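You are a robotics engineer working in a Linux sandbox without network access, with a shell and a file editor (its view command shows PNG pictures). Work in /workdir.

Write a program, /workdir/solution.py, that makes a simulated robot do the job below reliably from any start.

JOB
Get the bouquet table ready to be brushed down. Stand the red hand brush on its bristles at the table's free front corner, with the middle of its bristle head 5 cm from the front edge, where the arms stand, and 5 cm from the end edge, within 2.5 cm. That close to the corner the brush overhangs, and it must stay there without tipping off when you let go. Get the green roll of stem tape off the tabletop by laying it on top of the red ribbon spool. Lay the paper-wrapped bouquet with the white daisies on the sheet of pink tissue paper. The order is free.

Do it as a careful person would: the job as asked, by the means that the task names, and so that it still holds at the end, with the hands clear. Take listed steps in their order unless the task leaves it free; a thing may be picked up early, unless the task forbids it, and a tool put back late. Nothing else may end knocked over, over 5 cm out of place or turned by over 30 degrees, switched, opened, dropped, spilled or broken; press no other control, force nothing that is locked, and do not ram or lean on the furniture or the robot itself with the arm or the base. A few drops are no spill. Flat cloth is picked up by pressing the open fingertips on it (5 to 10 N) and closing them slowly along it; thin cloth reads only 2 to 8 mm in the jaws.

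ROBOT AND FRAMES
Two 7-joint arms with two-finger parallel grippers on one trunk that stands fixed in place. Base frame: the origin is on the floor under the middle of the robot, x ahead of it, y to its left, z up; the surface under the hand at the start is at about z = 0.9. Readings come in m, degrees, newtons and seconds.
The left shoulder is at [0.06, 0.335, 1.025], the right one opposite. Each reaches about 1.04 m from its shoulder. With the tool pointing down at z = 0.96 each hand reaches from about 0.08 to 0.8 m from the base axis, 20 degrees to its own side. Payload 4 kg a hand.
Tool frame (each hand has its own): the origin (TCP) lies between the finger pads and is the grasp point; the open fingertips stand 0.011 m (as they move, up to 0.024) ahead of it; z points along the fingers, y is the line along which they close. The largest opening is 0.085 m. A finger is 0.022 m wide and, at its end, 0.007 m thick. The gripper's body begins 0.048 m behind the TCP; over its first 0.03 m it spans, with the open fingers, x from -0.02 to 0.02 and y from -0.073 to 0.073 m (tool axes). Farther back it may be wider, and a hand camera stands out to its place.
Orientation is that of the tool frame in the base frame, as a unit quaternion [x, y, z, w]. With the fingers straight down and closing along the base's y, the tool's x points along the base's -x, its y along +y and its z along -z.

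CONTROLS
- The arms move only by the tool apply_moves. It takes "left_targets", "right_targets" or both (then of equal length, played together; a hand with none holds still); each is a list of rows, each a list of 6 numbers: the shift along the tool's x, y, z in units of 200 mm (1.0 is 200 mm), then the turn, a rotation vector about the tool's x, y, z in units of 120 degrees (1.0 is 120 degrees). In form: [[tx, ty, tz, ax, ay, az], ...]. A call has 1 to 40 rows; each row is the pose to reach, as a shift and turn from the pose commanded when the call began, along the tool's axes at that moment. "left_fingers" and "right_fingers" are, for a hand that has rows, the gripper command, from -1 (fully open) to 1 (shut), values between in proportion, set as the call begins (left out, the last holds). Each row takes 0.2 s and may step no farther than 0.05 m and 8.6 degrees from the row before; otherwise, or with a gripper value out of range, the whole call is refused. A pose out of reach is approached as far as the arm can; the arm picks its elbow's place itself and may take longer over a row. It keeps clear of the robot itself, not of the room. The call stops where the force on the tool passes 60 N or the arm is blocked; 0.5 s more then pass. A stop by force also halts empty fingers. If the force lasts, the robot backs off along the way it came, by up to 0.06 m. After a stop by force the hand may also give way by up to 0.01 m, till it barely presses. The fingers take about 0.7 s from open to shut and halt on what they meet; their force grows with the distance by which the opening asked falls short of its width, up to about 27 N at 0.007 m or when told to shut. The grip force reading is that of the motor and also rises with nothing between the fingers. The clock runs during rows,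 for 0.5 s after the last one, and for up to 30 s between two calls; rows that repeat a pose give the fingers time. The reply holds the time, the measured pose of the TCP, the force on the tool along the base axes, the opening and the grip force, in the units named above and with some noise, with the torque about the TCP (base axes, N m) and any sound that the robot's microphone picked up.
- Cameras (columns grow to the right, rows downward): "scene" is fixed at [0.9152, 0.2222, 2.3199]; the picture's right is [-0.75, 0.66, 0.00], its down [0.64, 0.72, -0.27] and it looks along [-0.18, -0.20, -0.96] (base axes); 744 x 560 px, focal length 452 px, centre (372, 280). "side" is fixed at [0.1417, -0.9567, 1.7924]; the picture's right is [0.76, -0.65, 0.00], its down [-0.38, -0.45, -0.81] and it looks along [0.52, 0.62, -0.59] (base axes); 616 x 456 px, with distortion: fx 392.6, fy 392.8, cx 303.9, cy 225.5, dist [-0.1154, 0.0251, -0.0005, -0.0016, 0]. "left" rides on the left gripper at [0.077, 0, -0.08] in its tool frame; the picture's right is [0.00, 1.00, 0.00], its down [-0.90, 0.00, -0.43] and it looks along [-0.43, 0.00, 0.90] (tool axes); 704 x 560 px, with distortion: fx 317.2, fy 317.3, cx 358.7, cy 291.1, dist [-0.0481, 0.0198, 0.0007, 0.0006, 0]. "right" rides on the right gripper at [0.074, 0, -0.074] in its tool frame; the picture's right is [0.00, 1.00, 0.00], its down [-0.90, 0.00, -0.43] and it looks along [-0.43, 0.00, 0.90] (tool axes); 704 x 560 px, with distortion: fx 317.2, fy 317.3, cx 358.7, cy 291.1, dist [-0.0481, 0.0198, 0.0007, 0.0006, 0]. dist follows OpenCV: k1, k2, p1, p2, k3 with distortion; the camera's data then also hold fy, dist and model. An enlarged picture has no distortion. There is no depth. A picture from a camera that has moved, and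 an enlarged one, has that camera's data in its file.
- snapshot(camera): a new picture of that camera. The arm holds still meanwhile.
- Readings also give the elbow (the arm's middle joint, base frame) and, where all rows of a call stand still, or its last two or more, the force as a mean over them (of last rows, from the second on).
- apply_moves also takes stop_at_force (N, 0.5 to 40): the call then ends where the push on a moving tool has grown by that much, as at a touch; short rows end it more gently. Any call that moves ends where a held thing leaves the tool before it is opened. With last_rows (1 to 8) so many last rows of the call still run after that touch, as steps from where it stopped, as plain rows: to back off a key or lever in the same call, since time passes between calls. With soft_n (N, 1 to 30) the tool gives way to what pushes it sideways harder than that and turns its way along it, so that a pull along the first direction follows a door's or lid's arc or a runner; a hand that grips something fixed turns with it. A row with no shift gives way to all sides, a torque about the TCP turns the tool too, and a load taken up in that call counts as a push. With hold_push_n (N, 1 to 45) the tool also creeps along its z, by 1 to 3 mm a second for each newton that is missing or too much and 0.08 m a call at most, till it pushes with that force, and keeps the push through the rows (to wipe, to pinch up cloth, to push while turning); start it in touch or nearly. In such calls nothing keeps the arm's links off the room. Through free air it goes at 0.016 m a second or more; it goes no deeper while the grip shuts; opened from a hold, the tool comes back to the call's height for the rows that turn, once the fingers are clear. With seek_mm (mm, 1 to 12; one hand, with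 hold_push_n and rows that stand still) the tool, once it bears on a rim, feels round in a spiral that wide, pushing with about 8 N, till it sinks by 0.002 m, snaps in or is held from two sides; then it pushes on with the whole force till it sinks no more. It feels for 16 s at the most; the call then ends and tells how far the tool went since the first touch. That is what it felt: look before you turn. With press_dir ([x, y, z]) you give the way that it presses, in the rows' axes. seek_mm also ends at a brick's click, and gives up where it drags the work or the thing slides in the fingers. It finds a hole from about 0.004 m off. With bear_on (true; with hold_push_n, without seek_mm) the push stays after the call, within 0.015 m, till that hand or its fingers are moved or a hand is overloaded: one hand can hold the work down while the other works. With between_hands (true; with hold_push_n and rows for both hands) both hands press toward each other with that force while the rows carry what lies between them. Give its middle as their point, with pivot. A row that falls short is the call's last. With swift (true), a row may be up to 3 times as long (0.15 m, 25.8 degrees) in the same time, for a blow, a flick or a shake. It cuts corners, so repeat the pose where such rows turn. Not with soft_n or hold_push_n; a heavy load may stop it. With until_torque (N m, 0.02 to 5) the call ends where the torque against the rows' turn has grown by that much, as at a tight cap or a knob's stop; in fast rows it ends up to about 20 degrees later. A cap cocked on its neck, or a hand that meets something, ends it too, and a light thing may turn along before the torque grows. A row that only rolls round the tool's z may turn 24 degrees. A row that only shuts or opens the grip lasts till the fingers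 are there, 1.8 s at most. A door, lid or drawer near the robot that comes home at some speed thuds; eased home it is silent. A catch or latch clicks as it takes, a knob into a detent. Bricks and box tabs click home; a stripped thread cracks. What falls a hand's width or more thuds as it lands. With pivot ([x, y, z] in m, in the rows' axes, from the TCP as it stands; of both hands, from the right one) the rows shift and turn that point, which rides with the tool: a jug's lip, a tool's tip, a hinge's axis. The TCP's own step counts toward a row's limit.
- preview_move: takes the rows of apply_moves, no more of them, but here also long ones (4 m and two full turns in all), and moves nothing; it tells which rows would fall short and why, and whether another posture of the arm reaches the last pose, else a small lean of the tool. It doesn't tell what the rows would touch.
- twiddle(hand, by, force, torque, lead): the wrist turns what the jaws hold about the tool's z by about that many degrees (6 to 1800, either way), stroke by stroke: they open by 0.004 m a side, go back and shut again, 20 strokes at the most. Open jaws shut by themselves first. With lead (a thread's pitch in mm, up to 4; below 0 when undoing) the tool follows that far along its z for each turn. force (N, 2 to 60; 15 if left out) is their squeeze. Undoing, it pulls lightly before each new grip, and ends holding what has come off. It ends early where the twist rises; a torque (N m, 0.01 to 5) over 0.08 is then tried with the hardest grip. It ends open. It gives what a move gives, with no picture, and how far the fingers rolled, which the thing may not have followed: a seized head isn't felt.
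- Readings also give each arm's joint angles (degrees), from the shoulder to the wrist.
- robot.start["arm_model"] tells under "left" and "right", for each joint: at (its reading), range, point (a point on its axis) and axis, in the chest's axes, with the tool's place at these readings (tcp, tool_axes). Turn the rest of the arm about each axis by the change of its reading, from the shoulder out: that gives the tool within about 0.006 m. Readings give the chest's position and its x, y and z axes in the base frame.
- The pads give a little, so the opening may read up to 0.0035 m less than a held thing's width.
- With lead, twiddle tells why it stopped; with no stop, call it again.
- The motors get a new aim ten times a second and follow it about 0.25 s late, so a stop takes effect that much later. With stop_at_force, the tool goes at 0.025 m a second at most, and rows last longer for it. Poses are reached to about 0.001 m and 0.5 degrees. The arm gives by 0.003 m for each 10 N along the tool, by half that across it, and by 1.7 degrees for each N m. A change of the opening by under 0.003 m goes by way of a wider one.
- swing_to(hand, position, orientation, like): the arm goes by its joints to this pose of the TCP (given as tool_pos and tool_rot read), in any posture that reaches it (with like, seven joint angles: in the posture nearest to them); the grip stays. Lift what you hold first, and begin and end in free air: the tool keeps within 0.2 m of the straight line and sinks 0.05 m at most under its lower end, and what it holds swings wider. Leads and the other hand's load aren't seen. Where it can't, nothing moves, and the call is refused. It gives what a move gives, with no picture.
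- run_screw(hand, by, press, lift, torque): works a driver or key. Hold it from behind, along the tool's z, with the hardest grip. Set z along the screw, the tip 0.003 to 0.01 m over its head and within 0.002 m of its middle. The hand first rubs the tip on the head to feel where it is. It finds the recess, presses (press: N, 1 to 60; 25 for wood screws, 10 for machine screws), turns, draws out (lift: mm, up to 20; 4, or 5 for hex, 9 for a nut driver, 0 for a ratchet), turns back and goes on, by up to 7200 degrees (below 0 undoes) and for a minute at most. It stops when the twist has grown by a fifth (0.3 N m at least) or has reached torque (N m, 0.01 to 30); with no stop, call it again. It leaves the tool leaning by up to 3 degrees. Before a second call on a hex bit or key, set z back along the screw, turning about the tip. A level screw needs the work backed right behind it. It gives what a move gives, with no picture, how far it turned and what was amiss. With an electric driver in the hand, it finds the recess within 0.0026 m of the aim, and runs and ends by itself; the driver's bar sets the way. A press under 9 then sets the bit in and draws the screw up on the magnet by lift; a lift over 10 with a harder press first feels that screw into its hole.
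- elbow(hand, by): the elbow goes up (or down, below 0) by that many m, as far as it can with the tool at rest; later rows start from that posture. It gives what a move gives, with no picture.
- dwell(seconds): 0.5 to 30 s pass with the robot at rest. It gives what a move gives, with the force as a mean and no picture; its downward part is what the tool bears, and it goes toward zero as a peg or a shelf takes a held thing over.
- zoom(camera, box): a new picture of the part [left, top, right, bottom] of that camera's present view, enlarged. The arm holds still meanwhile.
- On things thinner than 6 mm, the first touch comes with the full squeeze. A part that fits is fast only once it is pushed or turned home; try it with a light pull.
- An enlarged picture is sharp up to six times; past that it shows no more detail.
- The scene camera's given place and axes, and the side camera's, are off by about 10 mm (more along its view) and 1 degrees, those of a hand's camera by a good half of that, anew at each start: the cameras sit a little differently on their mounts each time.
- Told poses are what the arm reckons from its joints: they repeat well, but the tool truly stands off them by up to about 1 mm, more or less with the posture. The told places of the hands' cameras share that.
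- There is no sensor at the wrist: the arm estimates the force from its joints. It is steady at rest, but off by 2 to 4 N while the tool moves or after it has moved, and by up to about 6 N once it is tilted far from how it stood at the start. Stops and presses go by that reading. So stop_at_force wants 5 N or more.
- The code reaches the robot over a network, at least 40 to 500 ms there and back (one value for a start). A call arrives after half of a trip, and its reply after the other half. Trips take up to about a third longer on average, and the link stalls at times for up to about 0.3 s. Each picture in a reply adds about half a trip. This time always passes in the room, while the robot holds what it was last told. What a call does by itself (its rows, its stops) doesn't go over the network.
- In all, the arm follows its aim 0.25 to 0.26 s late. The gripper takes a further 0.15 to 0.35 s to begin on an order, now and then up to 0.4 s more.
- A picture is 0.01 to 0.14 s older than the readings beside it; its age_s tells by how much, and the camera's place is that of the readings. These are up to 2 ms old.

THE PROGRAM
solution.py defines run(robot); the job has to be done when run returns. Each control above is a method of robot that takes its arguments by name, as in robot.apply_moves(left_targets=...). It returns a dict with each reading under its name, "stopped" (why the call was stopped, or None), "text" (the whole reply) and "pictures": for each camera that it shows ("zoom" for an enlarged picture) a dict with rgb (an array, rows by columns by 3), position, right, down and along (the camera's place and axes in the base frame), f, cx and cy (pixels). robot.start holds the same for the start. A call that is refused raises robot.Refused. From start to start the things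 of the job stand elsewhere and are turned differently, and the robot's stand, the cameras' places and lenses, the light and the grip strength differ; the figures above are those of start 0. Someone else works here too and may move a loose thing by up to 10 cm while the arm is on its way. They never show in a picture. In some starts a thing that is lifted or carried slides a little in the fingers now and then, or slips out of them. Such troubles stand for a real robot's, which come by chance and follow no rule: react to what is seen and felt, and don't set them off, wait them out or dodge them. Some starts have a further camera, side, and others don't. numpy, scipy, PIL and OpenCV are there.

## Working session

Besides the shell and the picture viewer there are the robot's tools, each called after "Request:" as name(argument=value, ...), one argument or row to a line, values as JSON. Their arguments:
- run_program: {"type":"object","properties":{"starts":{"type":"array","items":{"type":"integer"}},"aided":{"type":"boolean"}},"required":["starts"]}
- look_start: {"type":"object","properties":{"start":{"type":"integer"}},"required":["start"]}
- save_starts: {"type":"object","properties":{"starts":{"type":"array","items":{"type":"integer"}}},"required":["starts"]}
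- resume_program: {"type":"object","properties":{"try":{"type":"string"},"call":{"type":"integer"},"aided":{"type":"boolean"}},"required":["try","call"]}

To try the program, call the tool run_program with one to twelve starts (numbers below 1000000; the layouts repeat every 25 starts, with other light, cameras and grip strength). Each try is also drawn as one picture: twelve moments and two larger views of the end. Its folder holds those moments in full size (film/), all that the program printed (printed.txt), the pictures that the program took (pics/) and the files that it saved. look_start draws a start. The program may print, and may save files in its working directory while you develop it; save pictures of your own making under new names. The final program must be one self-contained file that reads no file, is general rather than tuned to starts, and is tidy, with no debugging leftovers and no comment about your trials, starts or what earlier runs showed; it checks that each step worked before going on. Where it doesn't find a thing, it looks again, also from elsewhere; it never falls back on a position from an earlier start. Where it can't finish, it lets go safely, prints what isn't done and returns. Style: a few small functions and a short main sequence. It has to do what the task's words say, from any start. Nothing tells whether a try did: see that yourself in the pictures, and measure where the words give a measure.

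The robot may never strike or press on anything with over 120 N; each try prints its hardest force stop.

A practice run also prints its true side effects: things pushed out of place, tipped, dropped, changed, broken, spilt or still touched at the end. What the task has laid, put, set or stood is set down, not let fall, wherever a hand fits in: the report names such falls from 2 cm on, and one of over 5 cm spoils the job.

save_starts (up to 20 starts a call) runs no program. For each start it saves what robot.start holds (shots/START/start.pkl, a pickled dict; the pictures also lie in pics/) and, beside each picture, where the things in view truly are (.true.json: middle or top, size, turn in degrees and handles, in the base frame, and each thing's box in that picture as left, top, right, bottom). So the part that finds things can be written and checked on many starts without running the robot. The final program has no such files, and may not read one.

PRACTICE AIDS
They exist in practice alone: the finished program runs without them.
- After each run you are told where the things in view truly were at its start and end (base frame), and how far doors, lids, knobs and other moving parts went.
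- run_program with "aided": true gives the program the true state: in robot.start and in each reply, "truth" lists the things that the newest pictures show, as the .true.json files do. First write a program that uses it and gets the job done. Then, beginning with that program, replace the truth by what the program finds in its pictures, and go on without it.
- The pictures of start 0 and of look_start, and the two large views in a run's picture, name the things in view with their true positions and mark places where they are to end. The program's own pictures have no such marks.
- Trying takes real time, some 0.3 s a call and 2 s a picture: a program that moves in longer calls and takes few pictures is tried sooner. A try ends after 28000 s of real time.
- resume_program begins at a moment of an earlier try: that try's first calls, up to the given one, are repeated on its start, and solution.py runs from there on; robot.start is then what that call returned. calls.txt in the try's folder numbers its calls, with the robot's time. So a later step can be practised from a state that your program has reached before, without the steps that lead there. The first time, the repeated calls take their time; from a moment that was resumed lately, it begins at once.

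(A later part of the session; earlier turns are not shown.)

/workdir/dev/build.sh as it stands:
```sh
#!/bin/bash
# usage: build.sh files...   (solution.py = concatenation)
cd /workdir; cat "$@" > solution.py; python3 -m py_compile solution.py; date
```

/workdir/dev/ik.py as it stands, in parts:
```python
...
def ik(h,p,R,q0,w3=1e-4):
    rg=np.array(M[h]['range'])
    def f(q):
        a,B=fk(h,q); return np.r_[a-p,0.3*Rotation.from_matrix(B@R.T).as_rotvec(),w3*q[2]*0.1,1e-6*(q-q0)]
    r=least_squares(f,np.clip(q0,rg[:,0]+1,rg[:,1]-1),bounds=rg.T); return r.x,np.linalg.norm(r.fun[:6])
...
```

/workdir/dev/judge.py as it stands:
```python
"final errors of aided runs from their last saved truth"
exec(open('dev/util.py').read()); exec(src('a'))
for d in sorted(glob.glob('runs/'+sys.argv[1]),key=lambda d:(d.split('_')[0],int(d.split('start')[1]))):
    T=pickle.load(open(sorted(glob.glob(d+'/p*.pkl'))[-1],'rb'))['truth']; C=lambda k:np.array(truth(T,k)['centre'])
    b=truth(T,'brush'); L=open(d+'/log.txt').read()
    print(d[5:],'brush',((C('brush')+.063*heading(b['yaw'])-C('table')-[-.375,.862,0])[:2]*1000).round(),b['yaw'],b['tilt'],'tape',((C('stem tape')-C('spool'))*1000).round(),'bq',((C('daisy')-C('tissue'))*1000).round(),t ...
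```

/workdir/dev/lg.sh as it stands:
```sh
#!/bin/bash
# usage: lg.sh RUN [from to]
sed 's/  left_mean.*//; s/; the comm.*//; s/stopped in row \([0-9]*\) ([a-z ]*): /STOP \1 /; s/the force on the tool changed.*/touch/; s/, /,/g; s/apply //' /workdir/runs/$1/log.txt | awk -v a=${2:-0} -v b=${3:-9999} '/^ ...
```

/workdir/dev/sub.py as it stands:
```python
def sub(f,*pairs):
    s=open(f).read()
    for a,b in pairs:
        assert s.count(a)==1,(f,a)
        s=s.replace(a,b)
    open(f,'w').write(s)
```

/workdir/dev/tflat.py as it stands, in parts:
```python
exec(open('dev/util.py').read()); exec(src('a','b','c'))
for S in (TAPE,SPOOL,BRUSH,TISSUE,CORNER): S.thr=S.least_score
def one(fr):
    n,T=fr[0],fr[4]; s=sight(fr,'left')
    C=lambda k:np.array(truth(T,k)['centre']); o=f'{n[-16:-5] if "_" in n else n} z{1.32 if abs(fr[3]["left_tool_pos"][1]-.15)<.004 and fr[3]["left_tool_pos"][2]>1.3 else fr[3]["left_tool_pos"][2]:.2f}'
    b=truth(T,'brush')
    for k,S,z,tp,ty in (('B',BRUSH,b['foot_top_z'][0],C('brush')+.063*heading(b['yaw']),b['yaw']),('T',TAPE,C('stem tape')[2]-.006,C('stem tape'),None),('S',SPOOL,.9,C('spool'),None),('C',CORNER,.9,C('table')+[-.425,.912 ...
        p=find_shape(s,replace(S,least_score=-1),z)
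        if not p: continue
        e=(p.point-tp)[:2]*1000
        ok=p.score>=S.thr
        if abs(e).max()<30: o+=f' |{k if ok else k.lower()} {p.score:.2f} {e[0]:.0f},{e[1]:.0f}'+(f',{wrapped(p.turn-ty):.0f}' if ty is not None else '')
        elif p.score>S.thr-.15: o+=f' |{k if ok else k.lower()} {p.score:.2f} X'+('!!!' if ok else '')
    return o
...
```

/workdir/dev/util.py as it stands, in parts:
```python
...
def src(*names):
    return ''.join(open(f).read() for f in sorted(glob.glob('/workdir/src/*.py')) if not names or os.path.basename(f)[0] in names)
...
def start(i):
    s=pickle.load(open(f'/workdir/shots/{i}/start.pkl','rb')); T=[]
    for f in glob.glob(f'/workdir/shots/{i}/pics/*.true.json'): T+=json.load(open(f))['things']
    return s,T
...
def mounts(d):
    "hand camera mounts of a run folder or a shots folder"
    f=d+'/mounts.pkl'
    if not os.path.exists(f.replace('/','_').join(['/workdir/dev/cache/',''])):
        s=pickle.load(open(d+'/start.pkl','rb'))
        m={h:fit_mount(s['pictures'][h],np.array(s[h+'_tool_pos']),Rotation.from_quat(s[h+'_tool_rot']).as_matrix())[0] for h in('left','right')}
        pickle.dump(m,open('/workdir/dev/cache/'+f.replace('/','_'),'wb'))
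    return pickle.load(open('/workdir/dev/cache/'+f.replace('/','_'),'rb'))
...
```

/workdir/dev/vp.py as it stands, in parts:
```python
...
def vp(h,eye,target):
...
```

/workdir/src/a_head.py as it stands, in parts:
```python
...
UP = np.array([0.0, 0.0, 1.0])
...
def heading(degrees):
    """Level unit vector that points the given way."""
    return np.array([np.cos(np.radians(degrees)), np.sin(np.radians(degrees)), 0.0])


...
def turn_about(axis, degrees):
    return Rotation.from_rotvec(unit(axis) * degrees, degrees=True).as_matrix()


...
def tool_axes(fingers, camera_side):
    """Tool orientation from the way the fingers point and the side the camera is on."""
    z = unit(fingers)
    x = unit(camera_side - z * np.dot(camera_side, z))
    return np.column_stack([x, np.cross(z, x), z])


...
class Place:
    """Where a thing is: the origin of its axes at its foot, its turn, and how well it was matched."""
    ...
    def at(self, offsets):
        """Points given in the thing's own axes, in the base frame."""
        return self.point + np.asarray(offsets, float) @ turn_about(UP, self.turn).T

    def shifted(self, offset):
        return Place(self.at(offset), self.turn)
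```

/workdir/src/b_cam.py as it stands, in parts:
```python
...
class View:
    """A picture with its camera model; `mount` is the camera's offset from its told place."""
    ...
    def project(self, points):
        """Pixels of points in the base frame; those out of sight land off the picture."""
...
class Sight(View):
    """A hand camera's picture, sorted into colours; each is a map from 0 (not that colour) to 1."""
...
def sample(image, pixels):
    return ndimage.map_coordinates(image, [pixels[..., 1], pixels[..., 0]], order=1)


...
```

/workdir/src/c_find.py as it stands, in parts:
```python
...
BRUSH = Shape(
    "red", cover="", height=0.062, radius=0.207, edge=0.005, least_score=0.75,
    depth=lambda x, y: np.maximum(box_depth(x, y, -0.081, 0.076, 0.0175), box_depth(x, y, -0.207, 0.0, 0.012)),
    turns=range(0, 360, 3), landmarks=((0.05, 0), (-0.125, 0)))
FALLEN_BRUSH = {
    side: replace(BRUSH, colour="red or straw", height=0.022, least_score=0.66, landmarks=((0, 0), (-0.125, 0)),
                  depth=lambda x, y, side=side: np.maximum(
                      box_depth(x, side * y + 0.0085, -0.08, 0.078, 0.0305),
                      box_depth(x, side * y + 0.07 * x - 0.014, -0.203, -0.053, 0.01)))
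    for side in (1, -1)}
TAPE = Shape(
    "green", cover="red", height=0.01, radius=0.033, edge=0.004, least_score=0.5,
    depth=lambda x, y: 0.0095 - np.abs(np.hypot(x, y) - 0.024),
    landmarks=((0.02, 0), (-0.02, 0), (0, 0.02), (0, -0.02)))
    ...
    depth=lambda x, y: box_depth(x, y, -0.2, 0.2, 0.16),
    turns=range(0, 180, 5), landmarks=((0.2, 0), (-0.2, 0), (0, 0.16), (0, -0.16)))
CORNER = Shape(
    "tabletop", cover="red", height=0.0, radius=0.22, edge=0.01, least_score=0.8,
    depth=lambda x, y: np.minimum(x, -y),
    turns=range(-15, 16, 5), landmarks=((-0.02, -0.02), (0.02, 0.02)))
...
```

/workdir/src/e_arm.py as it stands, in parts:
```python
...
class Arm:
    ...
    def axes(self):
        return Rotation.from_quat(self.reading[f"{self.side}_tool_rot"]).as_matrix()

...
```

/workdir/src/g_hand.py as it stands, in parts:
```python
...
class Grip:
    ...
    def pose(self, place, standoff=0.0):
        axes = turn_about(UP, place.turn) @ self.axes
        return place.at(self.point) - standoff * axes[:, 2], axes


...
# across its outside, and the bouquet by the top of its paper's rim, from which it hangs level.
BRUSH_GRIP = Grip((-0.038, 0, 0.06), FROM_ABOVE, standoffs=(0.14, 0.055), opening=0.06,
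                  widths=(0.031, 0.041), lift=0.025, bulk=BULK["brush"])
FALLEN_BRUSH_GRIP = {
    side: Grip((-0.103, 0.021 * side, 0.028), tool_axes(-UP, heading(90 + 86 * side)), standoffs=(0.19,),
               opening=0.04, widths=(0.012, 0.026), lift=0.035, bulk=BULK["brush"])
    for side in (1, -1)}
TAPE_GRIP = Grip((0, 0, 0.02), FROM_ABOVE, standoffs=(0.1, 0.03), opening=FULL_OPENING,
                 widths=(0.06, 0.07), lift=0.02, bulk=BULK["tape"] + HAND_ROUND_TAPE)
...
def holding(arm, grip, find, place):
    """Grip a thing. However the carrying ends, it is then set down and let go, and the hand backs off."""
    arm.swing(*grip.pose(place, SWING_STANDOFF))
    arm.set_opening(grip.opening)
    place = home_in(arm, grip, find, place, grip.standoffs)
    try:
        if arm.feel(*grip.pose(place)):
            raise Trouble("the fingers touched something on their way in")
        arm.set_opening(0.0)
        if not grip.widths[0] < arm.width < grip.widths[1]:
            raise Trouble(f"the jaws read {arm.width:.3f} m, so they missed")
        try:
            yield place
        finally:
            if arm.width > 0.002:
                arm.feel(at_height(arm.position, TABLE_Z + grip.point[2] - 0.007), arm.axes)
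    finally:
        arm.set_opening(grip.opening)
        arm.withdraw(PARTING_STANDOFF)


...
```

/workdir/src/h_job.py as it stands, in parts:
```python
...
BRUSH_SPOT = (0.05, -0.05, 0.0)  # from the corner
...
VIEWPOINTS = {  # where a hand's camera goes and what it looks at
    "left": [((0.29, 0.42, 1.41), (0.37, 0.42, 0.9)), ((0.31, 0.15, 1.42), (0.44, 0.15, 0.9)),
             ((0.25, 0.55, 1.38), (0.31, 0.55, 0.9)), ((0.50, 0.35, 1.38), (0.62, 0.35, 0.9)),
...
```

```bash
cd /workdir && dev/lg.sh 013_start111 148 349 | grep -v "find tissue None" | sed 's/ F \[[^]]*\]//; s/ q \[[^]]*\]//' | cut -c1-110 | head -230
```

```text
   find bouquet ([0.831,-0.51,0.9],0,0.76)
149 l 331.4 [0.3895,0.4136,1.1801] w 0.0603 
150 swing l 337.5 [0.2411,0.4196,1.3111] w 0.0603 
151 l 338.9 [0.2411,0.4196,1.3112] w 0.0853
   find tabletop ([0.161,0.609,0.9],0,0.99)
   find red ([0.39,0.455,0.9],90,0.94)
   find white ([0.485,0.414,0.9],0,0.95)
   find green ([0.311,0.265,0.94],0,0.87)
   find green ([0.312,0.252,0.9],0,0.93)
   find white ([0.485,0.414,0.9],0,0.95)
153 swing l 346.9 [0.2702,0.1492,1.3173] w 0.0853 
155 swing l 353.9 [0.1987,0.5495,1.2829] w 0.0853 
157 swing l 358.4 [0.46,0.3493,1.2768] w 0.0853 
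159 swing l 363.8 [0.2499,0.0493,1.2818] w 0.0853 
   find tissue ([0.372,-0.045,0.9],90,0.99)
161 swing l 368.4 [0.3129,0.2519,1.13] w 0.0853 
162 l 370.0 [0.3116,0.2514,1.0196] w 0.0853 
   find green ([0.311,0.249,0.9],0,0.98)
164 l 371.7 [0.3104,0.2485,0.9507] w 0.0853 
      > stem tape [0.371,0.244,0.906] -54.0 0 0.9
   find green ([0.37,0.243,0.9],0,0.96)
166 l 374.3 [0.3102,0.2493,1.0608] w 0.0853 
   find green ([0.371,0.245,0.9],0,0.96)
   find bouquet ([0.83,-0.508,0.9],1,0.76)
169 l 376.7 [0.3104,0.2484,1.1797] w 0.0853 
170 swing l 379.7 [0.2412,0.4193,1.3115] w 0.0853 
   find tabletop ([0.162,0.611,0.9],0,0.98)
   find red ([0.391,0.455,0.9],90,0.94)
   find white ([0.486,0.415,0.9],0,0.95)
   find green ([0.367,0.262,0.94],0,0.85)
   find green ([0.372,0.248,0.9],0,0.83)
   find white ([0.486,0.415,0.9],0,0.95)
172 swing l 387.7 [0.2699,0.149,1.3174] w 0.0853 
   find tissue ([0.371,-0.045,0.9],90,0.99)
174 swing l 393.1 [0.2212,0.524,1.1699] w 0.0853 
175 l 394.4 [0.2212,0.5239,1.0994] w 0.0853 
   find tabletop ([0.158,0.606,0.9],0,0.98)
177 l 396.2 [0.2214,0.5246,1.1808] w 0.0853 
178 swing l 399.0 [0.3908,0.4162,1.17] w 0.0853 
179 l 400.7 [0.3906,0.4167,1.17] w 0.0603
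180 l 401.9 [0.3902,0.4168,1.0996] w 0.0603 
   find red ([0.389,0.452,0.9],90,0.95)
182 l 405.9 [0.3887,0.4132,1.0151] w 0.0603 
   find red None
184 l 410.3 [0.3885,0.4134,1.1402] w 0.0603 
   find red ([0.389,0.452,0.9],90,0.95)
186 l 414.2 [0.3887,0.4148,1.1002] w 0.0603 
   find red ([0.39,0.451,0.9],90,0.95)
188 l 418.2 [0.3895,0.4132,1.0149] w 0.0603 
   find red None
190 l 422.7 [0.3897,0.4131,1.1396] w 0.0603 
   find red ([0.389,0.452,0.9],90,0.95)
192 l 426.3 [0.3882,0.4139,1.0998] w 0.0603 
   find red ([0.389,0.451,0.9],90,0.95)
194 l 430.1 [0.3902,0.4138,1.0154] w 0.0603 
   find red None
196 l 434.7 [0.39,0.4137,1.1404] w 0.0603 
   find red ([0.389,0.452,0.9],90,0.95)
198 l 438.5 [0.3894,0.4134,1.1] w 0.0603 
   find red ([0.389,0.451,0.9],90,0.95)
200 l 442.6 [0.3891,0.4135,1.0148] w 0.0603 
   find red None
202 l 447.1 [0.3887,0.4136,1.1403] w 0.0603 
   find red ([0.388,0.452,0.9],90,0.95)
204 l 451.1 [0.3881,0.4147,1.0996] w 0.0603 
   find red ([0.389,0.451,0.9],90,0.95)
206 l 455.1 [0.3904,0.413,1.0145] w 0.0603 
   find red None
208 l 459.7 [0.3895,0.4131,1.1403] w 0.0603 
   find red ([0.389,0.452,0.9],90,0.95)
   find bouquet ([0.831,-0.51,0.9],0,0.76)
211 l 464.0 [0.3896,0.4134,1.1803] w 0.0603 
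212 swing l 470.1 [0.2412,0.4192,1.3119] w 0.0603 
213 l 471.5 [0.2414,0.4193,1.3107] w 0.0853
   find tabletop ([0.161,0.61,0.9],0,0.99)
   find red ([0.391,0.455,0.9],90,0.94)
   find white ([0.486,0.414,0.9],0,0.95)
   find green ([0.368,0.262,0.94],0,0.84)
   find green ([0.372,0.248,0.9],0,0.84)
   find white ([0.486,0.414,0.9],0,0.95)
215 swing l 479.7 [0.2702,0.1489,1.3169] w 0.0853 
217 swing l 486.8 [0.1979,0.5491,1.2828] w 0.0853 
219 swing l 491.2 [0.4603,0.3488,1.277] w 0.0853 
221 swing l 496.5 [0.2501,0.0496,1.2824] w 0.0853 
   find tissue ([0.371,-0.046,0.9],90,0.99)
223 swing l 503.8 [0.221,0.5233,1.1702] w 0.0853 
224 l 505.0 [0.2216,0.5234,1.0993] w 0.0853 
   find tabletop ([0.158,0.605,0.9],0,0.98)
226 l 506.9 [0.2216,0.5238,1.1804] w 0.0853 
227 swing l 509.7 [0.3914,0.4172,1.1701] w 0.0853 
228 l 511.1 [0.3915,0.4169,1.17] w 0.0603
229 l 512.4 [0.3916,0.4175,1.0998] w 0.0603 
   find red ([0.389,0.452,0.9],90,0.95)
231 l 516.3 [0.3889,0.4136,1.0143] w 0.0603 
   find red None
233 l 521.0 [0.3888,0.4136,1.1407] w 0.0603 
   find red ([0.388,0.452,0.9],90,0.95)
235 l 524.8 [0.3881,0.4146,1.0994] w 0.0603 
   find red ([0.389,0.452,0.9],90,0.95)
237 l 528.8 [0.3894,0.4136,1.0148] w 0.0603 
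   find red None
239 l 533.4 [0.3896,0.414,1.1397] w 0.0603 
   find red ([0.388,0.452,0.9],90,0.95)
241 l 537.1 [0.3877,0.4143,1.1] w 0.0603 
   find red ([0.389,0.452,0.9],90,0.95)
243 l 541.0 [0.3889,0.413,1.0154] w 0.0603 
   find red None
245 l 545.5 [0.3886,0.4137,1.1401] w 0.0603 
   find red ([0.388,0.452,0.9],90,0.95)
247 l 549.3 [0.3882,0.4145,1.0999] w 0.0603 
   find red ([0.389,0.451,0.9],90,0.95)
249 l 552.9 [0.389,0.4126,1.0149] w 0.0603 
   find red None
251 l 557.2 [0.3885,0.4127,1.1405] w 0.0603 
   find red ([0.389,0.452,0.9],90,0.95)
253 l 560.9 [0.389,0.4145,1.0994] w 0.0603 
   find red ([0.389,0.451,0.9],90,0.95)
255 l 564.7 [0.3892,0.4129,1.0155] w 0.0603 
   find red ([0.39,0.451,0.9],90,0.95)
257 l 571.3 [0.3875,0.4127,0.9598] w 0.0603 
258 l 573.4 [0.3881,0.4131,0.9602] w 0.0359
      > hand brush [0.388,0.389,0.939] 90.0 1 0.9
259 l 574.9 [0.3887,0.4133,0.9852] w 0.0359 
      > hand brush [0.388,0.389,0.964] 90.0 1 0.925
260 l 579.1 [0.2173,0.5179,0.9851] w 0.0359 
      > hand brush [0.223,0.495,0.964] 105.0 0 0.924
261 l 581.9 [0.2184,0.5188,0.9602] w 0.0359 STOP 11 touch
      > hand brush [0.225,0.496,0.939] 105.0 1 0.9
262 l 583.4 [0.2176,0.5179,0.9604] w 0.0601
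      > hand brush [0.225,0.495,0.939] 105.0 0 0.9
263 l 586.0 [0.2184,0.5186,1.1005] w 0.0601 
   find bouquet ([0.829,-0.507,0.9],1,0.76)
265 l 588.0 [0.2173,0.5179,1.1798] w 0.0601 
266 swing l 593.2 [0.2411,0.4196,1.311] w 0.0601 
267 l 594.8 [0.2411,0.4195,1.3111] w 0.0853
   find tabletop ([0.161,0.608,0.9],0,0.96)
   find red ([0.212,0.558,0.9],104,0.92)
   find white ([0.485,0.414,0.9],0,0.94)
   find green ([0.365,0.262,0.94],0,0.89)
   find green ([0.372,0.248,0.9],0,0.92)
   find white ([0.485,0.414,0.9],0,0.94)
269 swing l 602.1 [0.2705,0.1492,1.3168] w 0.0853 
271 swing l 609.1 [0.1977,0.5495,1.283] w 0.0853 
273 swing l 613.5 [0.4603,0.3493,1.2768] w 0.0853 
275 swing l 618.9 [0.2505,0.0493,1.2817] w 0.0853 
   find tissue ([0.372,-0.046,0.9],90,0.99)
277 swing l 622.2 [0.2275,0.2138,1.3098] w 0.0853 
278 swing r 626.4 [0.5636,-0.5007,1.2715] w 0.0853 
279 r 628.2 [0.564,-0.5007,1.2722] w 0.0289
280 r 629.4 [0.6202,-0.4994,1.2305] w 0.0289 
   find bouquet ([0.827,-0.511,0.9],0,0.77)
282 r 631.3 [0.6744,-0.4982,1.19] w 0.0289 
   find bouquet ([0.827,-0.508,0.9],1,0.73)
284 r 637.6 [0.7313,-0.4993,1.1482] w 0.0289 
285 r 640.0 [0.7314,-0.4992,1.1473] w 0.0083
286 r 641.8 [0.7315,-0.4975,1.1894] w 0.0083 
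      > aisy bouquet [0.827,-0.507,1.07] -90.0 1 0.936
287 r 646.9 [0.4968,-0.2907,1.1891] w 0.0 STOP 23 the held thing left the tool
      > aisy bouquet [0.693,-0.319,1.031] -72.0 0 0.9
288 r 649.3 [0.4976,-0.2913,1.1882] w 0.0281
289 r 652.1 [0.3981,-0.3463,1.2703] w 0.0281 
290 swing r 655.0 [0.4562,-0.4507,1.3405] w 0.0281 
291 r 656.7 [0.4561,-0.4503,1.3396] w 0.0853
   find bouquet ([0.698,-0.319,0.9],18,0.72)
293 swing l 661.4 [0.2414,0.4195,1.3109] w 0.0853 
   find tabletop ([0.161,0.61,0.9],0,0.95)
   find red ([0.212,0.558,0.9],104,0.92)
   find white ([0.485,0.414,0.9],0,0.94)
   find green ([0.365,0.262,0.94],0,0.89)
   find green ([0.371,0.248,0.9],0,0.92)
   find white ([0.485,0.414,0.9],0,0.94)
295 swing l 669.1 [0.2698,0.1492,1.3169] w 0.0853 
   find tissue ([0.371,-0.044,0.9],90,0.99)
297 swing l 671.0 [0.2262,0.2158,1.3098] w 0.0853 
298 swing r 675.1 [0.4412,-0.3885,1.2718] w 0.0853 
299 r 677.1 [0.4413,-0.3885,1.2718] w 0.0281
300 r 678.4 [0.4955,-0.3713,1.2309] w 0.0281 
   find bouquet ([0.695,-0.322,0.9],18,0.78)
302 r 680.3 [0.5463,-0.3574,1.1895] w 0.0281 
   find bouquet ([0.69,-0.309,0.9],22,0.74)
304 r 686.7 [0.6,-0.34,1.1486] w 0.0281 
305 r 688.3 [0.5999,-0.34,1.1483] w 0.0083
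306 r 690.1 [0.601,-0.3398,1.1892] w 0.0083 
      > aisy bouquet [0.693,-0.319,1.07] -71.0 1 0.932
307 r 698.0 [0.3047,-0.0933,1.1881] w 0.0075 
      > aisy bouquet [0.382,-0.033,1.068] -44.0 1 0.932
   find tissue ([0.373,-0.047,0.9],90,0.94)
309 r 702.3 [0.3041,-0.093,1.1503] w 0.0075 STOP 15 touch
      > aisy bouquet [0.383,-0.032,1.032] -45.0 0 0.899
310 r 703.7 [0.3045,-0.0928,1.1499] w 0.0281
311 r 706.3 [0.2244,-0.1734,1.2325] w 0.0281 
312 swing r 711.3 [0.4558,-0.4505,1.34] w 0.0281 
313 r 713.2 [0.4561,-0.4507,1.3397] w 0.0853
   find bouquet None
315 swing r 716.2 [0.163,-0.3059,1.3401] w 0.0853 
   find bouquet ([0.389,-0.032,0.9],45,0.74)
317 swing l 721.0 [0.241,0.42,1.3114] w 0.0853 
   find tabletop ([0.161,0.611,0.9],0,0.95)
   find red ([0.212,0.559,0.9],104,0.92)
   find white ([0.485,0.415,0.9],0,0.94)
   find green ([0.365,0.262,0.94],0,0.87)
   find green ([0.371,0.248,0.9],0,0.93)
   find white ([0.485,0.415,0.9],0,0.94)
319 swing l 729.2 [0.27,0.1499,1.3176] w 0.0853 
321 swing l 736.3 [0.1986,0.5496,1.2829] w 0.0853 
323 swing l 740.7 [0.4601,0.3496,1.277] w 0.0853 
325 swing l 746.1 [0.2504,0.0498,1.2819] w 0.0853 
   find tissue ([0.372,-0.047,0.9],90,0.95)
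327 swing l 750.3 [0.3712,0.2488,1.1303] w 0.0853 
328 l 752.0 [0.3708,0.2485,1.0196] w 0.0853 
   find green ([0.371,0.245,0.9],0,0.98)
330 l 753.5 [0.3707,0.2444,0.9499] w 0.0853 
   find green ([0.369,0.244,0.9],0,0.95)
332 l 756.6 [0.3708,0.2448,0.9201] w 0.0853 
333 l 758.8 [0.3709,0.2448,0.9203] w 0.066
334 l 760.8 [0.3712,0.245,0.9741] w 0.066 
      > stem tape [0.371,0.245,0.96] -54.0 0 0.954
335 l 765.0 [0.4835,0.4152,0.9737] w 0.066 
      > stem tape [0.484,0.415,0.96] -54.0 0 0.953
336 l 765.9 [0.4858,0.4148,0.9745] w 0.066 
      > stem tape [0.486,0.414,0.961] -54.0 0 0.954
   find white ([0.482,0.413,0.9],0,0.81)
338 l 768.7 [0.4857,0.4144,0.9601] w 0.066 STOP 10 touch
      > stem tape [0.486,0.414,0.947] -53.0 0 0.94
339 l 770.1 [0.4857,0.4144,0.9601] w 0.0853
340 l 773.0 [0.4845,0.4149,1.0995] w 0.0853 
341 swing r 775.8 [0.4559,-0.4511,1.3402] w 0.0853 
   find bouquet None
343 swing r 778.9 [0.1631,-0.3066,1.3402] w 0.0853 
   find bouquet ([0.389,-0.032,0.9],44,0.74)
```

```bash
cd /workdir && ls shots | wc -l && ls shots | sort -n | tr '\n' ' ' && cat > dev/margin.py <<'E'
"landmark margins (px) at the nominal looking poses, over all known cameras"
exec(open('dev/util.py').read()); exec(src())
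ds=sorted(glob.glob('shots/*'))+[d for d in sorted(glob.glob('runs/01[23]*')) if os.path.exists(d+'/start.pkl')]
def fake(s,m,pos,axes,opening):
    pic=dict(s['pictures']['left']); p0=np.array(s['left_tool_pos']); a0=Rotation.from_quat(s['left_tool_rot']).as_matrix()
    R=axes@a0.T
    pic['position']=pos+R@(np.array(pic['position'])-p0)
    for k in('right','down','along'): pic[k]=R@np.array(pic[k])
    return Sight(pic,m,np.zeros(3,np.float32),pos,axes,opening)
def margin(si,pts):
    d=cv2.distanceTransform(np.pad((si.clear>0.5).astype(np.uint8),1),cv2.DIST_L2,3)[1:-1,1:-1]
    return sample(d,si.project(pts))
P=Place(np.array([0.4,0.4,0.9]),0)
res={}
for d in ds:
    s=pickle.load(open(d+'/start.pkl','rb')); m=mounts(d)['left']
    for name,grip,shape,pl in (('brush',BRUSH_GRIP,BRUSH,P),('brush180',replace(BRUSH_GRIP,axes=turn_about(UP,180)@BRUSH_GRIP.axes),BRUSH,P),('fallen+',FALLEN_BRUSH_GRIP[1],FALLEN_BRUSH[1],P),('fallen-',FALLEN_BRUSH_GRIP[-1],FALLEN_BRUSH[-1],P),('tape',TAPE_GRIP,TAPE,P)):
        for so in grip.standoffs:
            si=fake(s,m,*grip.pose(P,so),grip.opening)
            res.setdefault((name,so),[]).append(margin(si,pl.at([(x,y,shape.height) for x,y in shape.landmarks])))
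    si=fake(s,m,*TAPE_GRIP.pose(P.shifted((0,0,0.054))),0.066)
    res.setdefault(('spool',0),[]).append(margin(si,P.at([(0,0,0.04)])))
    for t in (105,135,165):
        si=fake(s,m,*BRUSH_GRIP.pose(Place(P.at(BRUSH_SPOT),t),0.14),0.085)
        res.setdefault(('corner',t),[]).append(margin(si,P.at([(x,y,0) for x,y in CORNER.landmarks])))
    pic=s['pictures']['left']; a0=Rotation.from_quat(s['left_tool_rot']).as_matrix()
    res.setdefault(('cam',0),[]).append(np.r_[1000*a0.T@(View(pic,m).eye-s['left_tool_pos']),pic['f'],pic['cx'],pic['cy'],pic['rgb'].shape[:2]])
for k,v in res.items():
    v=np.array(v); print(k,'min',v.min(0).round(),'mean',v.mean(0).round(),'sd',v.std(0).round(),'max',v.max(0).round())
E
python3 dev/margin.py
```

```text
13
0 1 2 3 4 5 6 7 8 9 10 11 12 ('brush', 0.14) min [92. 61.] mean [115.  68.] sd [9. 5.] max [131.  82.]
('brush', 0.055) min [59.  1.] mean [101.  14.] sd [16.  9.] max [127.  40.]
('brush180', 0.14) min [61. 94.] mean [ 68. 117.] sd [5. 9.] max [ 81. 132.]
('brush180', 0.055) min [ 0. 63.] mean [ 13. 104.] sd [ 9. 15.] max [ 39. 130.]
('fallen+', 0.19) min [ 23. 108.] mean [ 34. 118.] sd [6. 6.] max [ 49. 132.]
('fallen-', 0.19) min [78. 66.] mean [97. 76.] sd [7. 6.] max [111.  87.]
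('tape', 0.1) min [138. 115.  99.  98.] mean [153. 129. 114. 113.] sd [9. 9. 9. 9.] max [180. 153. 139. 136.]
('tape', 0.03) min [121.  69.  66.  65.] mean [135.  85.  76.  75.] sd [ 9. 11.  6.  6.] max [159. 117.  93.  90.]
('spool', 0) min [73.] mean [82.] sd [5.] max [96.]
('corner', 105) min [108.  65.] mean [124.  84.] sd [6. 8.] max [137.  99.]
('corner', 135) min [72. 71.] mean [91. 91.] sd [8. 8.] max [105. 104.]
('corner', 165) min [ 64. 106.] mean [ 84. 124.] sd [8. 7.] max [ 98. 135.]
('cam', 0) min [ 64.  -7. -90. 317. 359. 291. 560. 704.] mean [ 76.  -0. -79. 317. 359. 291. 560. 704.] sd [5. 3. 6. 0. 0. 0. 0. 0.] max [ 84.   8. -63. 317. 359. 291. 560. 704.]
```

```bash
cd /workdir && python3 - <<'E'
exec(open('dev/sub.py').read())
sub('src/c_find.py',("landmarks=((0.05, 0), (-0.125, 0)))","landmarks=((0.035, 0), (-0.11, 0)))"),
 ("landmarks=((0.2, 0), (-0.2, 0), (0, 0.16), (0, -0.16)))","landmarks=((0.19, 0), (-0.19, 0), (0, 0.14), (0, -0.14)))"))
sub('src/g_hand.py',("standoffs=(0.14, 0.055)","standoffs=(0.14, 0.065)"))
sub('src/h_job.py',("((0.31, 0.15, 1.42), (0.44, 0.15, 0.9))","((0.31, 0.15, 1.42), (0.42, 0.15, 0.9))"))
E
python3 dev/margin.py | head -4; cat dev/tbr.py; cat dev/vp.py | head -40
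```

```text
('brush', 0.14) min [120.  63.] mean [140.  70.] sd [8. 5.] max [155.  84.]
('brush', 0.065) min [111.  28.] mean [143.  43.] sd [12. 10.] max [164.  73.]
('brush180', 0.14) min [ 63. 122.] mean [ 70. 142.] sd [5. 8.] max [ 84. 156.]
('brush180', 0.065) min [ 27. 114.] mean [ 42. 145.] sd [10. 12.] max [ 72. 166.]
exec(open('dev/util.py').read()); exec(src('a','b','c'))
def one(fr):
    n,T=fr[0],fr[4]; s=sight(fr,'left'); b=truth(T,'brush')
    tp=np.array(b['centre'])+.063*heading(b['yaw']); o=f'{n[-16:-5] if "_" in n else n} z{fr[3]["left_tool_pos"][2]:.2f} tilt{b["tilt"]}'
    for k,S in (('B',BRUSH),('+',FALLEN_BRUSH[1]),('-',FALLEN_BRUSH[-1])):
        p=find_shape(s,replace(S,least_score=-1))
        if not p: continue
        e=((p.point-tp)@turn_about(UP,b['yaw']))[:2]*1000
        o+=f' |{k} {p.score:.2f} '+(f'{e[0]:.0f},{e[1]:.0f},{wrapped(p.turn-b["yaw"]):.0f}' if abs(e).max()<50 else 'X')
    return o
from multiprocessing import Pool
cv2.setNumThreads(1)
F=[f for f in frames(sys.argv[1],'left') if f[3]['left_tool_pos'][2]>float(sys.argv[2])][:int(sys.argv[3])]
with Pool(4) as P:
    for o in P.imap(one,F): print(o)
__name__='x'
exec(open('dev/ik.py').read())
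s,_=start(0)
print(np.array(M['left']['range']).T)
def vp(h,eye,target):
    eye,target=np.array(eye),np.array(target)
    A=tool_axes(target-eye,at_height(target-eye,0)); A=turn_about(A[:,1],9)@A
    p=eye-A@[.077,0,-.08]
    q,e=ik(h,p,A,np.array([0,10,0,70,0,90,0.]))
    pic=dict(s['pictures'][h]); pic.update(position=eye,right=A[:,1],down=A@[-.9,0,-.43],along=A@[-.43,0,.9])
    S=Sight(pic,np.zeros(6),np.float32([0,0,5.1]),p,A,.085)
    print(h,eye,target,'tcp',p.round(2),'q',q.round(0),round(e,4))
    z=target[2]; ys=np.arange(.9,-.81,-.05)
    for x in (.65,.5,.35,.25): print('   %.2f '%x+''.join('#' if S.shows(np.array([[x,y,z]])) else ('|' if abs(y)<.01 else '.') for y in ys))
```

```bash
cd /workdir && dev/lg.sh 013_start87 | sed 's/ F \[[^]]*\]//; s/ q \[[^]]*\]//' | grep -n "None" | head -30; python3 dev/judge.py '013*'; grep -l "leant\|hardest" runs/013*/log.txt
```

```text
12:   find tissue None
14:   find tissue None
16:   find tissue None
18:   find tissue None
52:   find tissue None
54:   find tissue None
56:   find tissue None
58:   find tissue None
87:   find tissue None
89:   find tissue None
91:   find tissue None
93:   find tissue None
117:   find bouquet None
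126:   find tissue None
128:   find tissue None
130:   find tissue None
132:   find tissue None
013_start81 brush [-5. -1.] 166.0 0 tape [-3.  0. 26.] bq [ 10.  13. 131.] -46.0 refused 0 reach 0 left 0 touch 6
013_start87 brush [-2.  2.] 135.0 0 tape [ 2. -1. 26.] bq [ 14.  13. 132.] -46.0 refused 0 reach 0 left 0 touch 6
013_start100 brush [-1.  4.] 135.0 0 tape [ 0.  0. 26.] bq [ 12.   9. 132.] -45.0 refused 0 reach 1 left 0 touch 6
013_start101 brush [-8. -2.] 165.0 0 tape [ 1. -3. 26.] bq [ 11.   7. 132.] -45.0 refused 0 reach 0 left 0 touch 6
013_start102 brush [-1.  2.] 165.0 0 tape [ 1.  0. 26.] bq [ 13.   9. 132.] -47.0 refused 0 reach 0 left 0 touch 6
013_start103 brush [-0.  5.] 155.0 0 tape [ 7. -5. 26.] bq [ 22.   8. 131.] -43.0 refused 0 reach 0 left 0 touch 6
013_start104 brush [-2.  3.] 135.0 0 tape [ 1.  1. 26.] bq [ 14.  18. 131.] -46.0 refused 0 reach 0 left 0 touch 6
013_start107 brush [-2.  7.] 145.0 0 tape [ 1. -2. 26.] bq [ 14.  16. 131.] -46.0 refused 0 reach 0 left 0 touch 6
013_start108 brush [-1.  4.] 166.0 0 tape [ 3. -1. 26.] bq [  8.  13. 132.] -43.0 refused 0 reach 0 left 0 touch 6
013_start109 brush [1. 6.] 125.0 0 tape [ 2. -1. 26.] bq [ 14.  12. 131.] -45.0 refused 0 reach 0 left 0 touch 6
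013_start110 brush [2. 5.] 125.0 0 tape [-2. -2. 26.] bq [ 12.  10. 131.] -45.0 refused 0 reach 1 left 0 touch 6
013_start111 brush [-1.  4.] 105.0 0 tape [ 3.  2. 26.] bq [ 13.  18. 132.] -45.0 refused 0 reach 0 left 2 touch 6
```

```bash
cd /workdir && grep -h "reach" runs/013_start100/log.txt runs/013_start110/log.txt | cut -c1-330; (time python3 dev/tbr.py '013_start1[01][01]' 0 60) 2>&1 | tail -64
```

```text
48 apply l 111.1 [0.6687, 0.3394, 1.1246] F [-0.1, 0.9, -2.0] w 0.0853 q [-1, 52, 4, 10, -3, 118, 1]  left hand out of reach, approa: row 2 (row 2: joint 6 at its end (1 is at the shoulder); short by 0.016 m and 0.0 degrees)
47 apply l 114.4 [0.6208, 0.4702, 1.158] F [1.5, -1.1, 0.8] w 0.0852 q [-14, 45, 0, 17, 0, 118, 14]  left hand out of reach, approa: row 3 (row 3: joint 6 at its end (1 is at the shoulder); short by 0.01 m and 0.0 degrees)
art100/p006 z1.31 tilt0 |B 0.91 -3,7,2 |+ 0.49 -9,-9,-176 |- 0.64 -8,-9,-4
art100/p008 z1.32 tilt0 |B 0.87 -8,7,2 |+ 0.50 X |- 0.60 7,-8,-4
art100/p011 z1.10 tilt0 |+ 0.37 X
art100/p016 z1.10 tilt0 |B 0.93 -2,-0,0 |- 0.50 X
art100/p018 z1.01 tilt0 |B 0.93 -3,-0,0 |+ 0.44 0,7,12 |- 0.47 1,-9,-11
art100/p030 z1.31 tilt0 |B 0.92 -3,8,2 |+ 0.49 -3,0,14 |- 0.58 -9,-1,-4
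art100/p032 z1.32 tilt0 |B 0.70 -7,14,4 |- 0.52 7,-5,-1
art100/p035 z1.02 tilt0
art100/p037 z0.95 tilt0
art100/p043 z0.97 tilt0
art100/p050 z1.31 tilt0 |B 0.92 -1,7,2 |+ 0.48 -3,-0,14 |- 0.58 -8,-1,-4
art100/p052 z1.32 tilt0 |B 0.71 -7,14,4 |- 0.51 8,-3,0
art100/p064 z1.31 tilt0 |B 0.73 -6,10,3 |+ 0.48 8,-12,10 |- 0.55 7,0,-4
art100/p074 z1.31 tilt0 |B 0.92 -2,7,2 |+ 0.48 -4,-0,14 |- 0.57 -8,-1,-4
art100/p076 z1.32 tilt0 |B 0.71 -7,14,4 |- 0.51 8,-5,-1
art101/p005 z1.31 tilt0 |B 0.92 -3,6,2 |+ 0.49 -10,-9,-177 |- 0.65 -13,-7,-4
art101/p007 z1.32 tilt0 |B 0.89 -11,7,2 |+ 0.55 X |- 0.58 3,-6,-5
art101/p010 z1.10 tilt0
art101/p015 z1.10 tilt0 |B 0.92 -4,-1,0 |- 0.48 X
art101/p017 z1.01 tilt0 |B 0.91 1,-0,0 |+ 0.45 X
art101/p029 z1.31 tilt0 |B 0.90 1,9,2 |+ 0.48 2,2,13 |- 0.56 -10,3,-5
art101/p031 z1.32 tilt0 |B 0.76 -1,18,4 |+ 0.50 X
art101/p034 z1.02 tilt0
art101/p036 z0.95 tilt0
art101/p042 z0.97 tilt0
art101/p049 z1.31 tilt0 |B 0.90 -0,9,2 |+ 0.48 1,2,13 |- 0.56 -9,4,-5
art101/p051 z1.32 tilt0 |B 0.76 -1,19,4 |+ 0.50 X
art101/p063 z1.31 tilt0 |B 0.77 -2,16,3 |- 0.56 X
art101/p073 z1.31 tilt0 |B 0.90 0,9,2 |+ 0.48 1,3,13 |- 0.56 -9,4,-5
art101/p075 z1.32 tilt0 |B 0.76 -1,19,4 |+ 0.49 X
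art110/p005 z1.31 tilt0 |B 0.83 1,4,3 |+ 0.46 2,-12,14 |- 0.56 5,-11,-2
art110/p007 z1.32 tilt0 |B 0.80 -7,5,2 |+ 0.49 15,-7,14 |- 0.58 8,-10,-4
art110/p010 z1.10 tilt0
art110/p015 z1.10 tilt0 |B 0.94 1,-1,0 |- 0.50 -49,3,-7
art110/p017 z1.01 tilt0 |B 0.94 0,-1,0 |+ 0.44 6,8,12 |- 0.46 6,-9,-11
art110/p029 z1.31 tilt0 |B 0.93 -3,2,1 |+ 0.47 -4,-4,13 |- 0.58 -10,-5,-5
art110/p031 z1.32 tilt0 |B 0.75 -11,10,3 |+ 0.41 12,-12,13 |- 0.54 7,-6,-3
art110/p034 z1.02 tilt0
art110/p036 z0.95 tilt0
art110/p042 z0.97 tilt0
art110/p049 z1.31 tilt0 |B 0.93 -2,2,1 |+ 0.48 -4,-4,13 |- 0.61 -10,-7,-6
art110/p051 z1.32 tilt0 |B 0.75 -10,10,3 |- 0.54 7,-6,-3
art110/p063 z1.31 tilt0 |B 0.71 -8,6,2 |- 0.54 X
art110/p073 z1.31 tilt0 |B 0.93 -3,2,1 |+ 0.47 -4,-4,13 |- 0.58 -10,-7,-6
art110/p075 z1.32 tilt0 |B 0.75 -8,10,3 |+ 0.42 11,-20,10 |- 0.55 8,-7,-3
art111/p005 z1.31 tilt0 |B 0.94 4,1,1 |+ 0.46 3,-3,12 |- 0.59 -6,-6,-7
art111/p007 z1.32 tilt0 |B 0.90 2,1,1
art111/p009 z1.28 tilt0 |B 0.94 6,2,1 |+ 0.46 -1,-10,-180 |- 0.65 -0,-8,-6
art111/p011 z1.28 tilt0 |+ 0.63 -1,4,7 |- 0.49 -3,14,-7
art111/p013 z1.28 tilt0 |B 0.77 11,1,1 |- 0.47 20,-4,-6
art111/p016 z1.10 tilt0
art111/p021 z1.10 tilt0 |B 0.95 0,1,0 |- 0.52 -48,6,-7
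art111/p023 z1.01 tilt0 |B 0.94 -1,0,0 |+ 0.41 5,-2,7 |- 0.45 3,-4,-9
art111/p025 z1.14 tilt0 |B 0.95 1,2,0 |- 0.51 -39,8,-7
art111/p027 z1.10 tilt0 |B 0.95 -0,1,0 |- 0.51 -47,6,-7
art111/p029 z1.02 tilt0 |B 0.95 -1,-0,0 |+ 0.41 5,-2,7 |- 0.45 3,-3,-9
art111/p031 z1.14 tilt0 |B 0.95 0,2,0 |- 0.51 -38,7,-7
art111/p033 z1.10 tilt0 |B 0.95 -0,0,0 |- 0.51 -47,5,-7
art111/p035 z1.01 tilt0 |B 0.95 -0,0,0 |+ 0.41 6,-2,7 |- 0.46 4,-4,-9
art111/p037 z1.14 tilt0 |B 0.95 0,2,0 |- 0.51 -40,7,-7

real	3m35.016s
user	6m44.776s
sys	0m19.017s
```

```bash
cd /workdir && cat > /tmp/r.py <<'E'
exec(open('dev/vp.py').read())
for z in (0.96,0.974,1.0,1.1,1.13):
    o=[]
    for x in np.arange(.6,.85,.02):
        q,e=ik('left',np.array([x,.335,z]),tool_axes(-UP,heading(0)),np.array([0,30,0,40,0,100,0.]))
        o.append('%.2f:%d'%(x,e*1000))
    print(z,*o)
E
python3 /tmp/r.py; grep -h "ribbon spool \|ibbon spool" runs/01*/log.txt | head -30
```

```text
[[-175. -126. -175.    2. -175. -117. -175.]
 [ 175.  126.  175.  145.  175.  117.  175.]]
0.96 0.60:0 0.62:0 0.64:0 0.66:0 0.68:0 0.70:0 0.72:0 0.74:0 0.76:4 0.78:17 0.80:31 0.82:44 0.84:57
0.974 0.60:0 0.62:0 0.64:0 0.66:0 0.68:0 0.70:0 0.72:0 0.74:0 0.76:7 0.78:21 0.80:34 0.82:47 0.84:61
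1.0 0.60:0 0.62:0 0.64:0 0.66:0 0.68:0 0.70:0 0.72:0 0.74:1 0.76:14 0.78:27 0.80:41 0.82:54 0.84:67
1.1 0.60:0 0.62:0 0.64:0 0.66:0 0.68:0 0.70:9 0.72:21 0.74:33 0.76:46 0.78:59 0.80:71 0.82:84 0.84:96
1.13 0.60:0 0.62:0 0.64:0 0.66:0 0.68:10 0.70:21 0.72:33 0.74:45 0.76:57 0.78:70 0.80:82 0.82:94 0.84:106
      > ribbon spool [0.482, 0.617, 0.92] -89.0 0 0.9
      > ribbon spool [0.612, 0.409, 0.92] 148.0 0 0.9
```

```bash
cd /workdir && ls runs/013_start111 | grep -v "^p[0-9]" ; grep -A1 "left the tool" runs/0*/log.txt | sed 's/ F \[[^]]*\]//; s/ q \[[^]]*\]//' | cut -c1-150
```

```text
calls.txt
film
film.png
log.txt
pics
printed.txt
solution.py
start.pkl
runs/005_start8/log.txt:14 apply l 30.0 [0.2841, 0.4782, 0.9891] w 0.0 stopped in row 10 (left hand): the held thing left the tool; the commanded pose
runs/005_start8/log.txt-      > hand brush [0.364, 0.408, 0.939] 94.0 0 0.9
--
runs/007_start12/log.txt:21 apply l 54.0 [0.2818, 0.4103, 0.9952] w 0.0 stopped in row 15 (left hand): the held thing left the tool; the commanded pos
runs/007_start12/log.txt-      > hand brush [0.351, 0.346, 0.918] 122.0 90 0.9
--
runs/007_start2/log.txt:21 apply l 60.3 [0.443, 0.4508, 0.9944] w 0.0 stopped in row 10 (left hand): the held thing left the tool; the commanded pose 
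runs/007_start2/log.txt-      > hand brush [0.476, 0.399, 0.939] 90.0 0 0.9
--
runs/007_start2/log.txt:85 apply r 233.8 [0.6091, -0.3009, 1.1856] w 0.0 stopped in row 24 (right hand): the held thing left the tool; the commanded p
runs/007_start2/log.txt-      > aisy bouquet [0.767, -0.268, 1.031] -49.0 0 0.9
--
runs/007_start3/log.txt:46 apply l 108.0 [0.4322, 0.2584, 0.9734] w 0.0 stopped in row 8 (left hand): the held thing left the tool; the commanded pose
runs/007_start3/log.txt-      > stem tape [0.38, 0.233, 0.906] -45.0 0 0.9
--
runs/007_start5/log.txt:63 apply r 157.2 [0.5227, -0.421, 1.1837] w 0.0 stopped in row 23 (right hand): the held thing left the tool; the commanded po
runs/007_start5/log.txt-      > aisy bouquet [0.688, -0.407, 1.031] -56.0 0 0.9
--
runs/007_start8/log.txt:63 apply r 161.8 [0.4229, -0.1823, 1.1864] w 0.0 stopped in row 32 (right hand): the held thing left the tool; the commanded p
runs/007_start8/log.txt-      > aisy bouquet [0.505, -0.096, 1.031] -7.0 0 0.9
--
runs/012_start83/log.txt:21 apply l 61.7 [0.3168, 0.4877, 0.9852] w 0.0 stopped in row 16 (left hand): the held thing left the tool; the commanded pos
runs/012_start83/log.txt-      > hand brush [0.376, 0.404, 0.918] 115.0 90 0.9
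--
runs/012_start84/log.txt:62 apply r 165.7 [0.4607, -0.1506, 1.183] w 0.0 stopped in row 26 (right hand): the held thing left the tool; the commanded p
runs/012_start84/log.txt-      > aisy bouquet [0.65, -0.168, 1.031] -67.0 0 0.9
--
runs/012_start86/log.txt:62 apply r 147.1 [0.4523, -0.2411, 1.1854] w 0.0 stopped in row 26 (right hand): the held thing left the tool; the commanded 
runs/012_start86/log.txt-      > aisy bouquet [0.638, -0.254, 1.031] -65.0 0 0.9
--
runs/012_start86/log.txt:84 apply r 195.4 [0.4005, -0.1681, 1.1845] w 0.0 stopped in row 18 (right hand): the held thing left the tool; the commanded 
runs/012_start86/log.txt-      > aisy bouquet [0.57, -0.14, 1.031] -57.0 0 0.9
--
runs/013_start111/log.txt:287 apply r 646.9 [0.4968, -0.2907, 1.1891] w 0.0 stopped in row 23 (right hand): the held thing left the tool; the commande
runs/013_start111/log.txt-      > aisy bouquet [0.693, -0.319, 1.031] -72.0 0 0.9
```

```bash
cd /workdir && dev/build.sh src/*.py dev/spy.py && sed -n 44,50p runs/007_start3/calls.txt | cut -c1-160
```

```text
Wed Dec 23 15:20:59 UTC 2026
44 103.8 s apply_moves
45 105.9 s apply_moves
46 108.0 s apply_moves
47 110.1 s apply_moves
48 112.4 s apply_moves
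49 112.6 s snapshot
50 114.7 s apply_moves
```

Request:
resume_program(
  try="007_start3",
  call=52,
  aided=true,
)

```text
start 3: the program ran to its end; ended at 230 s after 53 calls; force stops 0; side effects: none; picture: runs/014_start3/film.png
truly, at the start (base frame, m): hand brush middle [0.39, 0.389, 0.939], turned 90.0 degrees; bouquet table middle [0.585, -0.31, 0.45], turned -90.0 degrees; stem tape middle [0.303, 0.232, 0.906], turned -43.0 degrees; new ribbon spool middle [0.505, 0.299, 0.92], turned -15.0 degrees; wrapped daisy bouquet middle [0.826, -0.509, 1.028], turned -90.0 degrees; tissue paper middle [0.37, -0.05, 0.9], its own corners [[0.21, 0.15, 0.9], [0.21, -0.25, 0.9], [0.53, -0.25, 0.9], [0.53, 0.15, 0.9]], 100% lying open; box lid middle [0.67, 0.48, 0.972], turned -78.0 degrees; tape dispenser middle [0.65, 0.25, 0.936], turned -75.0 degrees; gift box middle [0.67, 0.48, 0.936], turned -78.0 degrees
truly, at the end (base frame, m): hand brush middle [0.266, 0.53, 0.939], turned 156.0 degrees; bouquet table middle [0.585, -0.31, 0.45], turned -90.0 degrees; stem tape middle [0.506, 0.299, 0.946], turned -44.0 degrees; new ribbon spool middle [0.505, 0.299, 0.92], turned -15.0 degrees; wrapped daisy bouquet middle [0.39, -0.041, 1.031], turned -46.0 degrees; tissue paper middle [0.37, -0.05, 0.9], its own corners [[0.21, 0.15, 0.9], [0.21, -0.25, 0.9], [0.53, -0.25, 0.9], [0.53, 0.15, 0.9]], 100% lying open
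```

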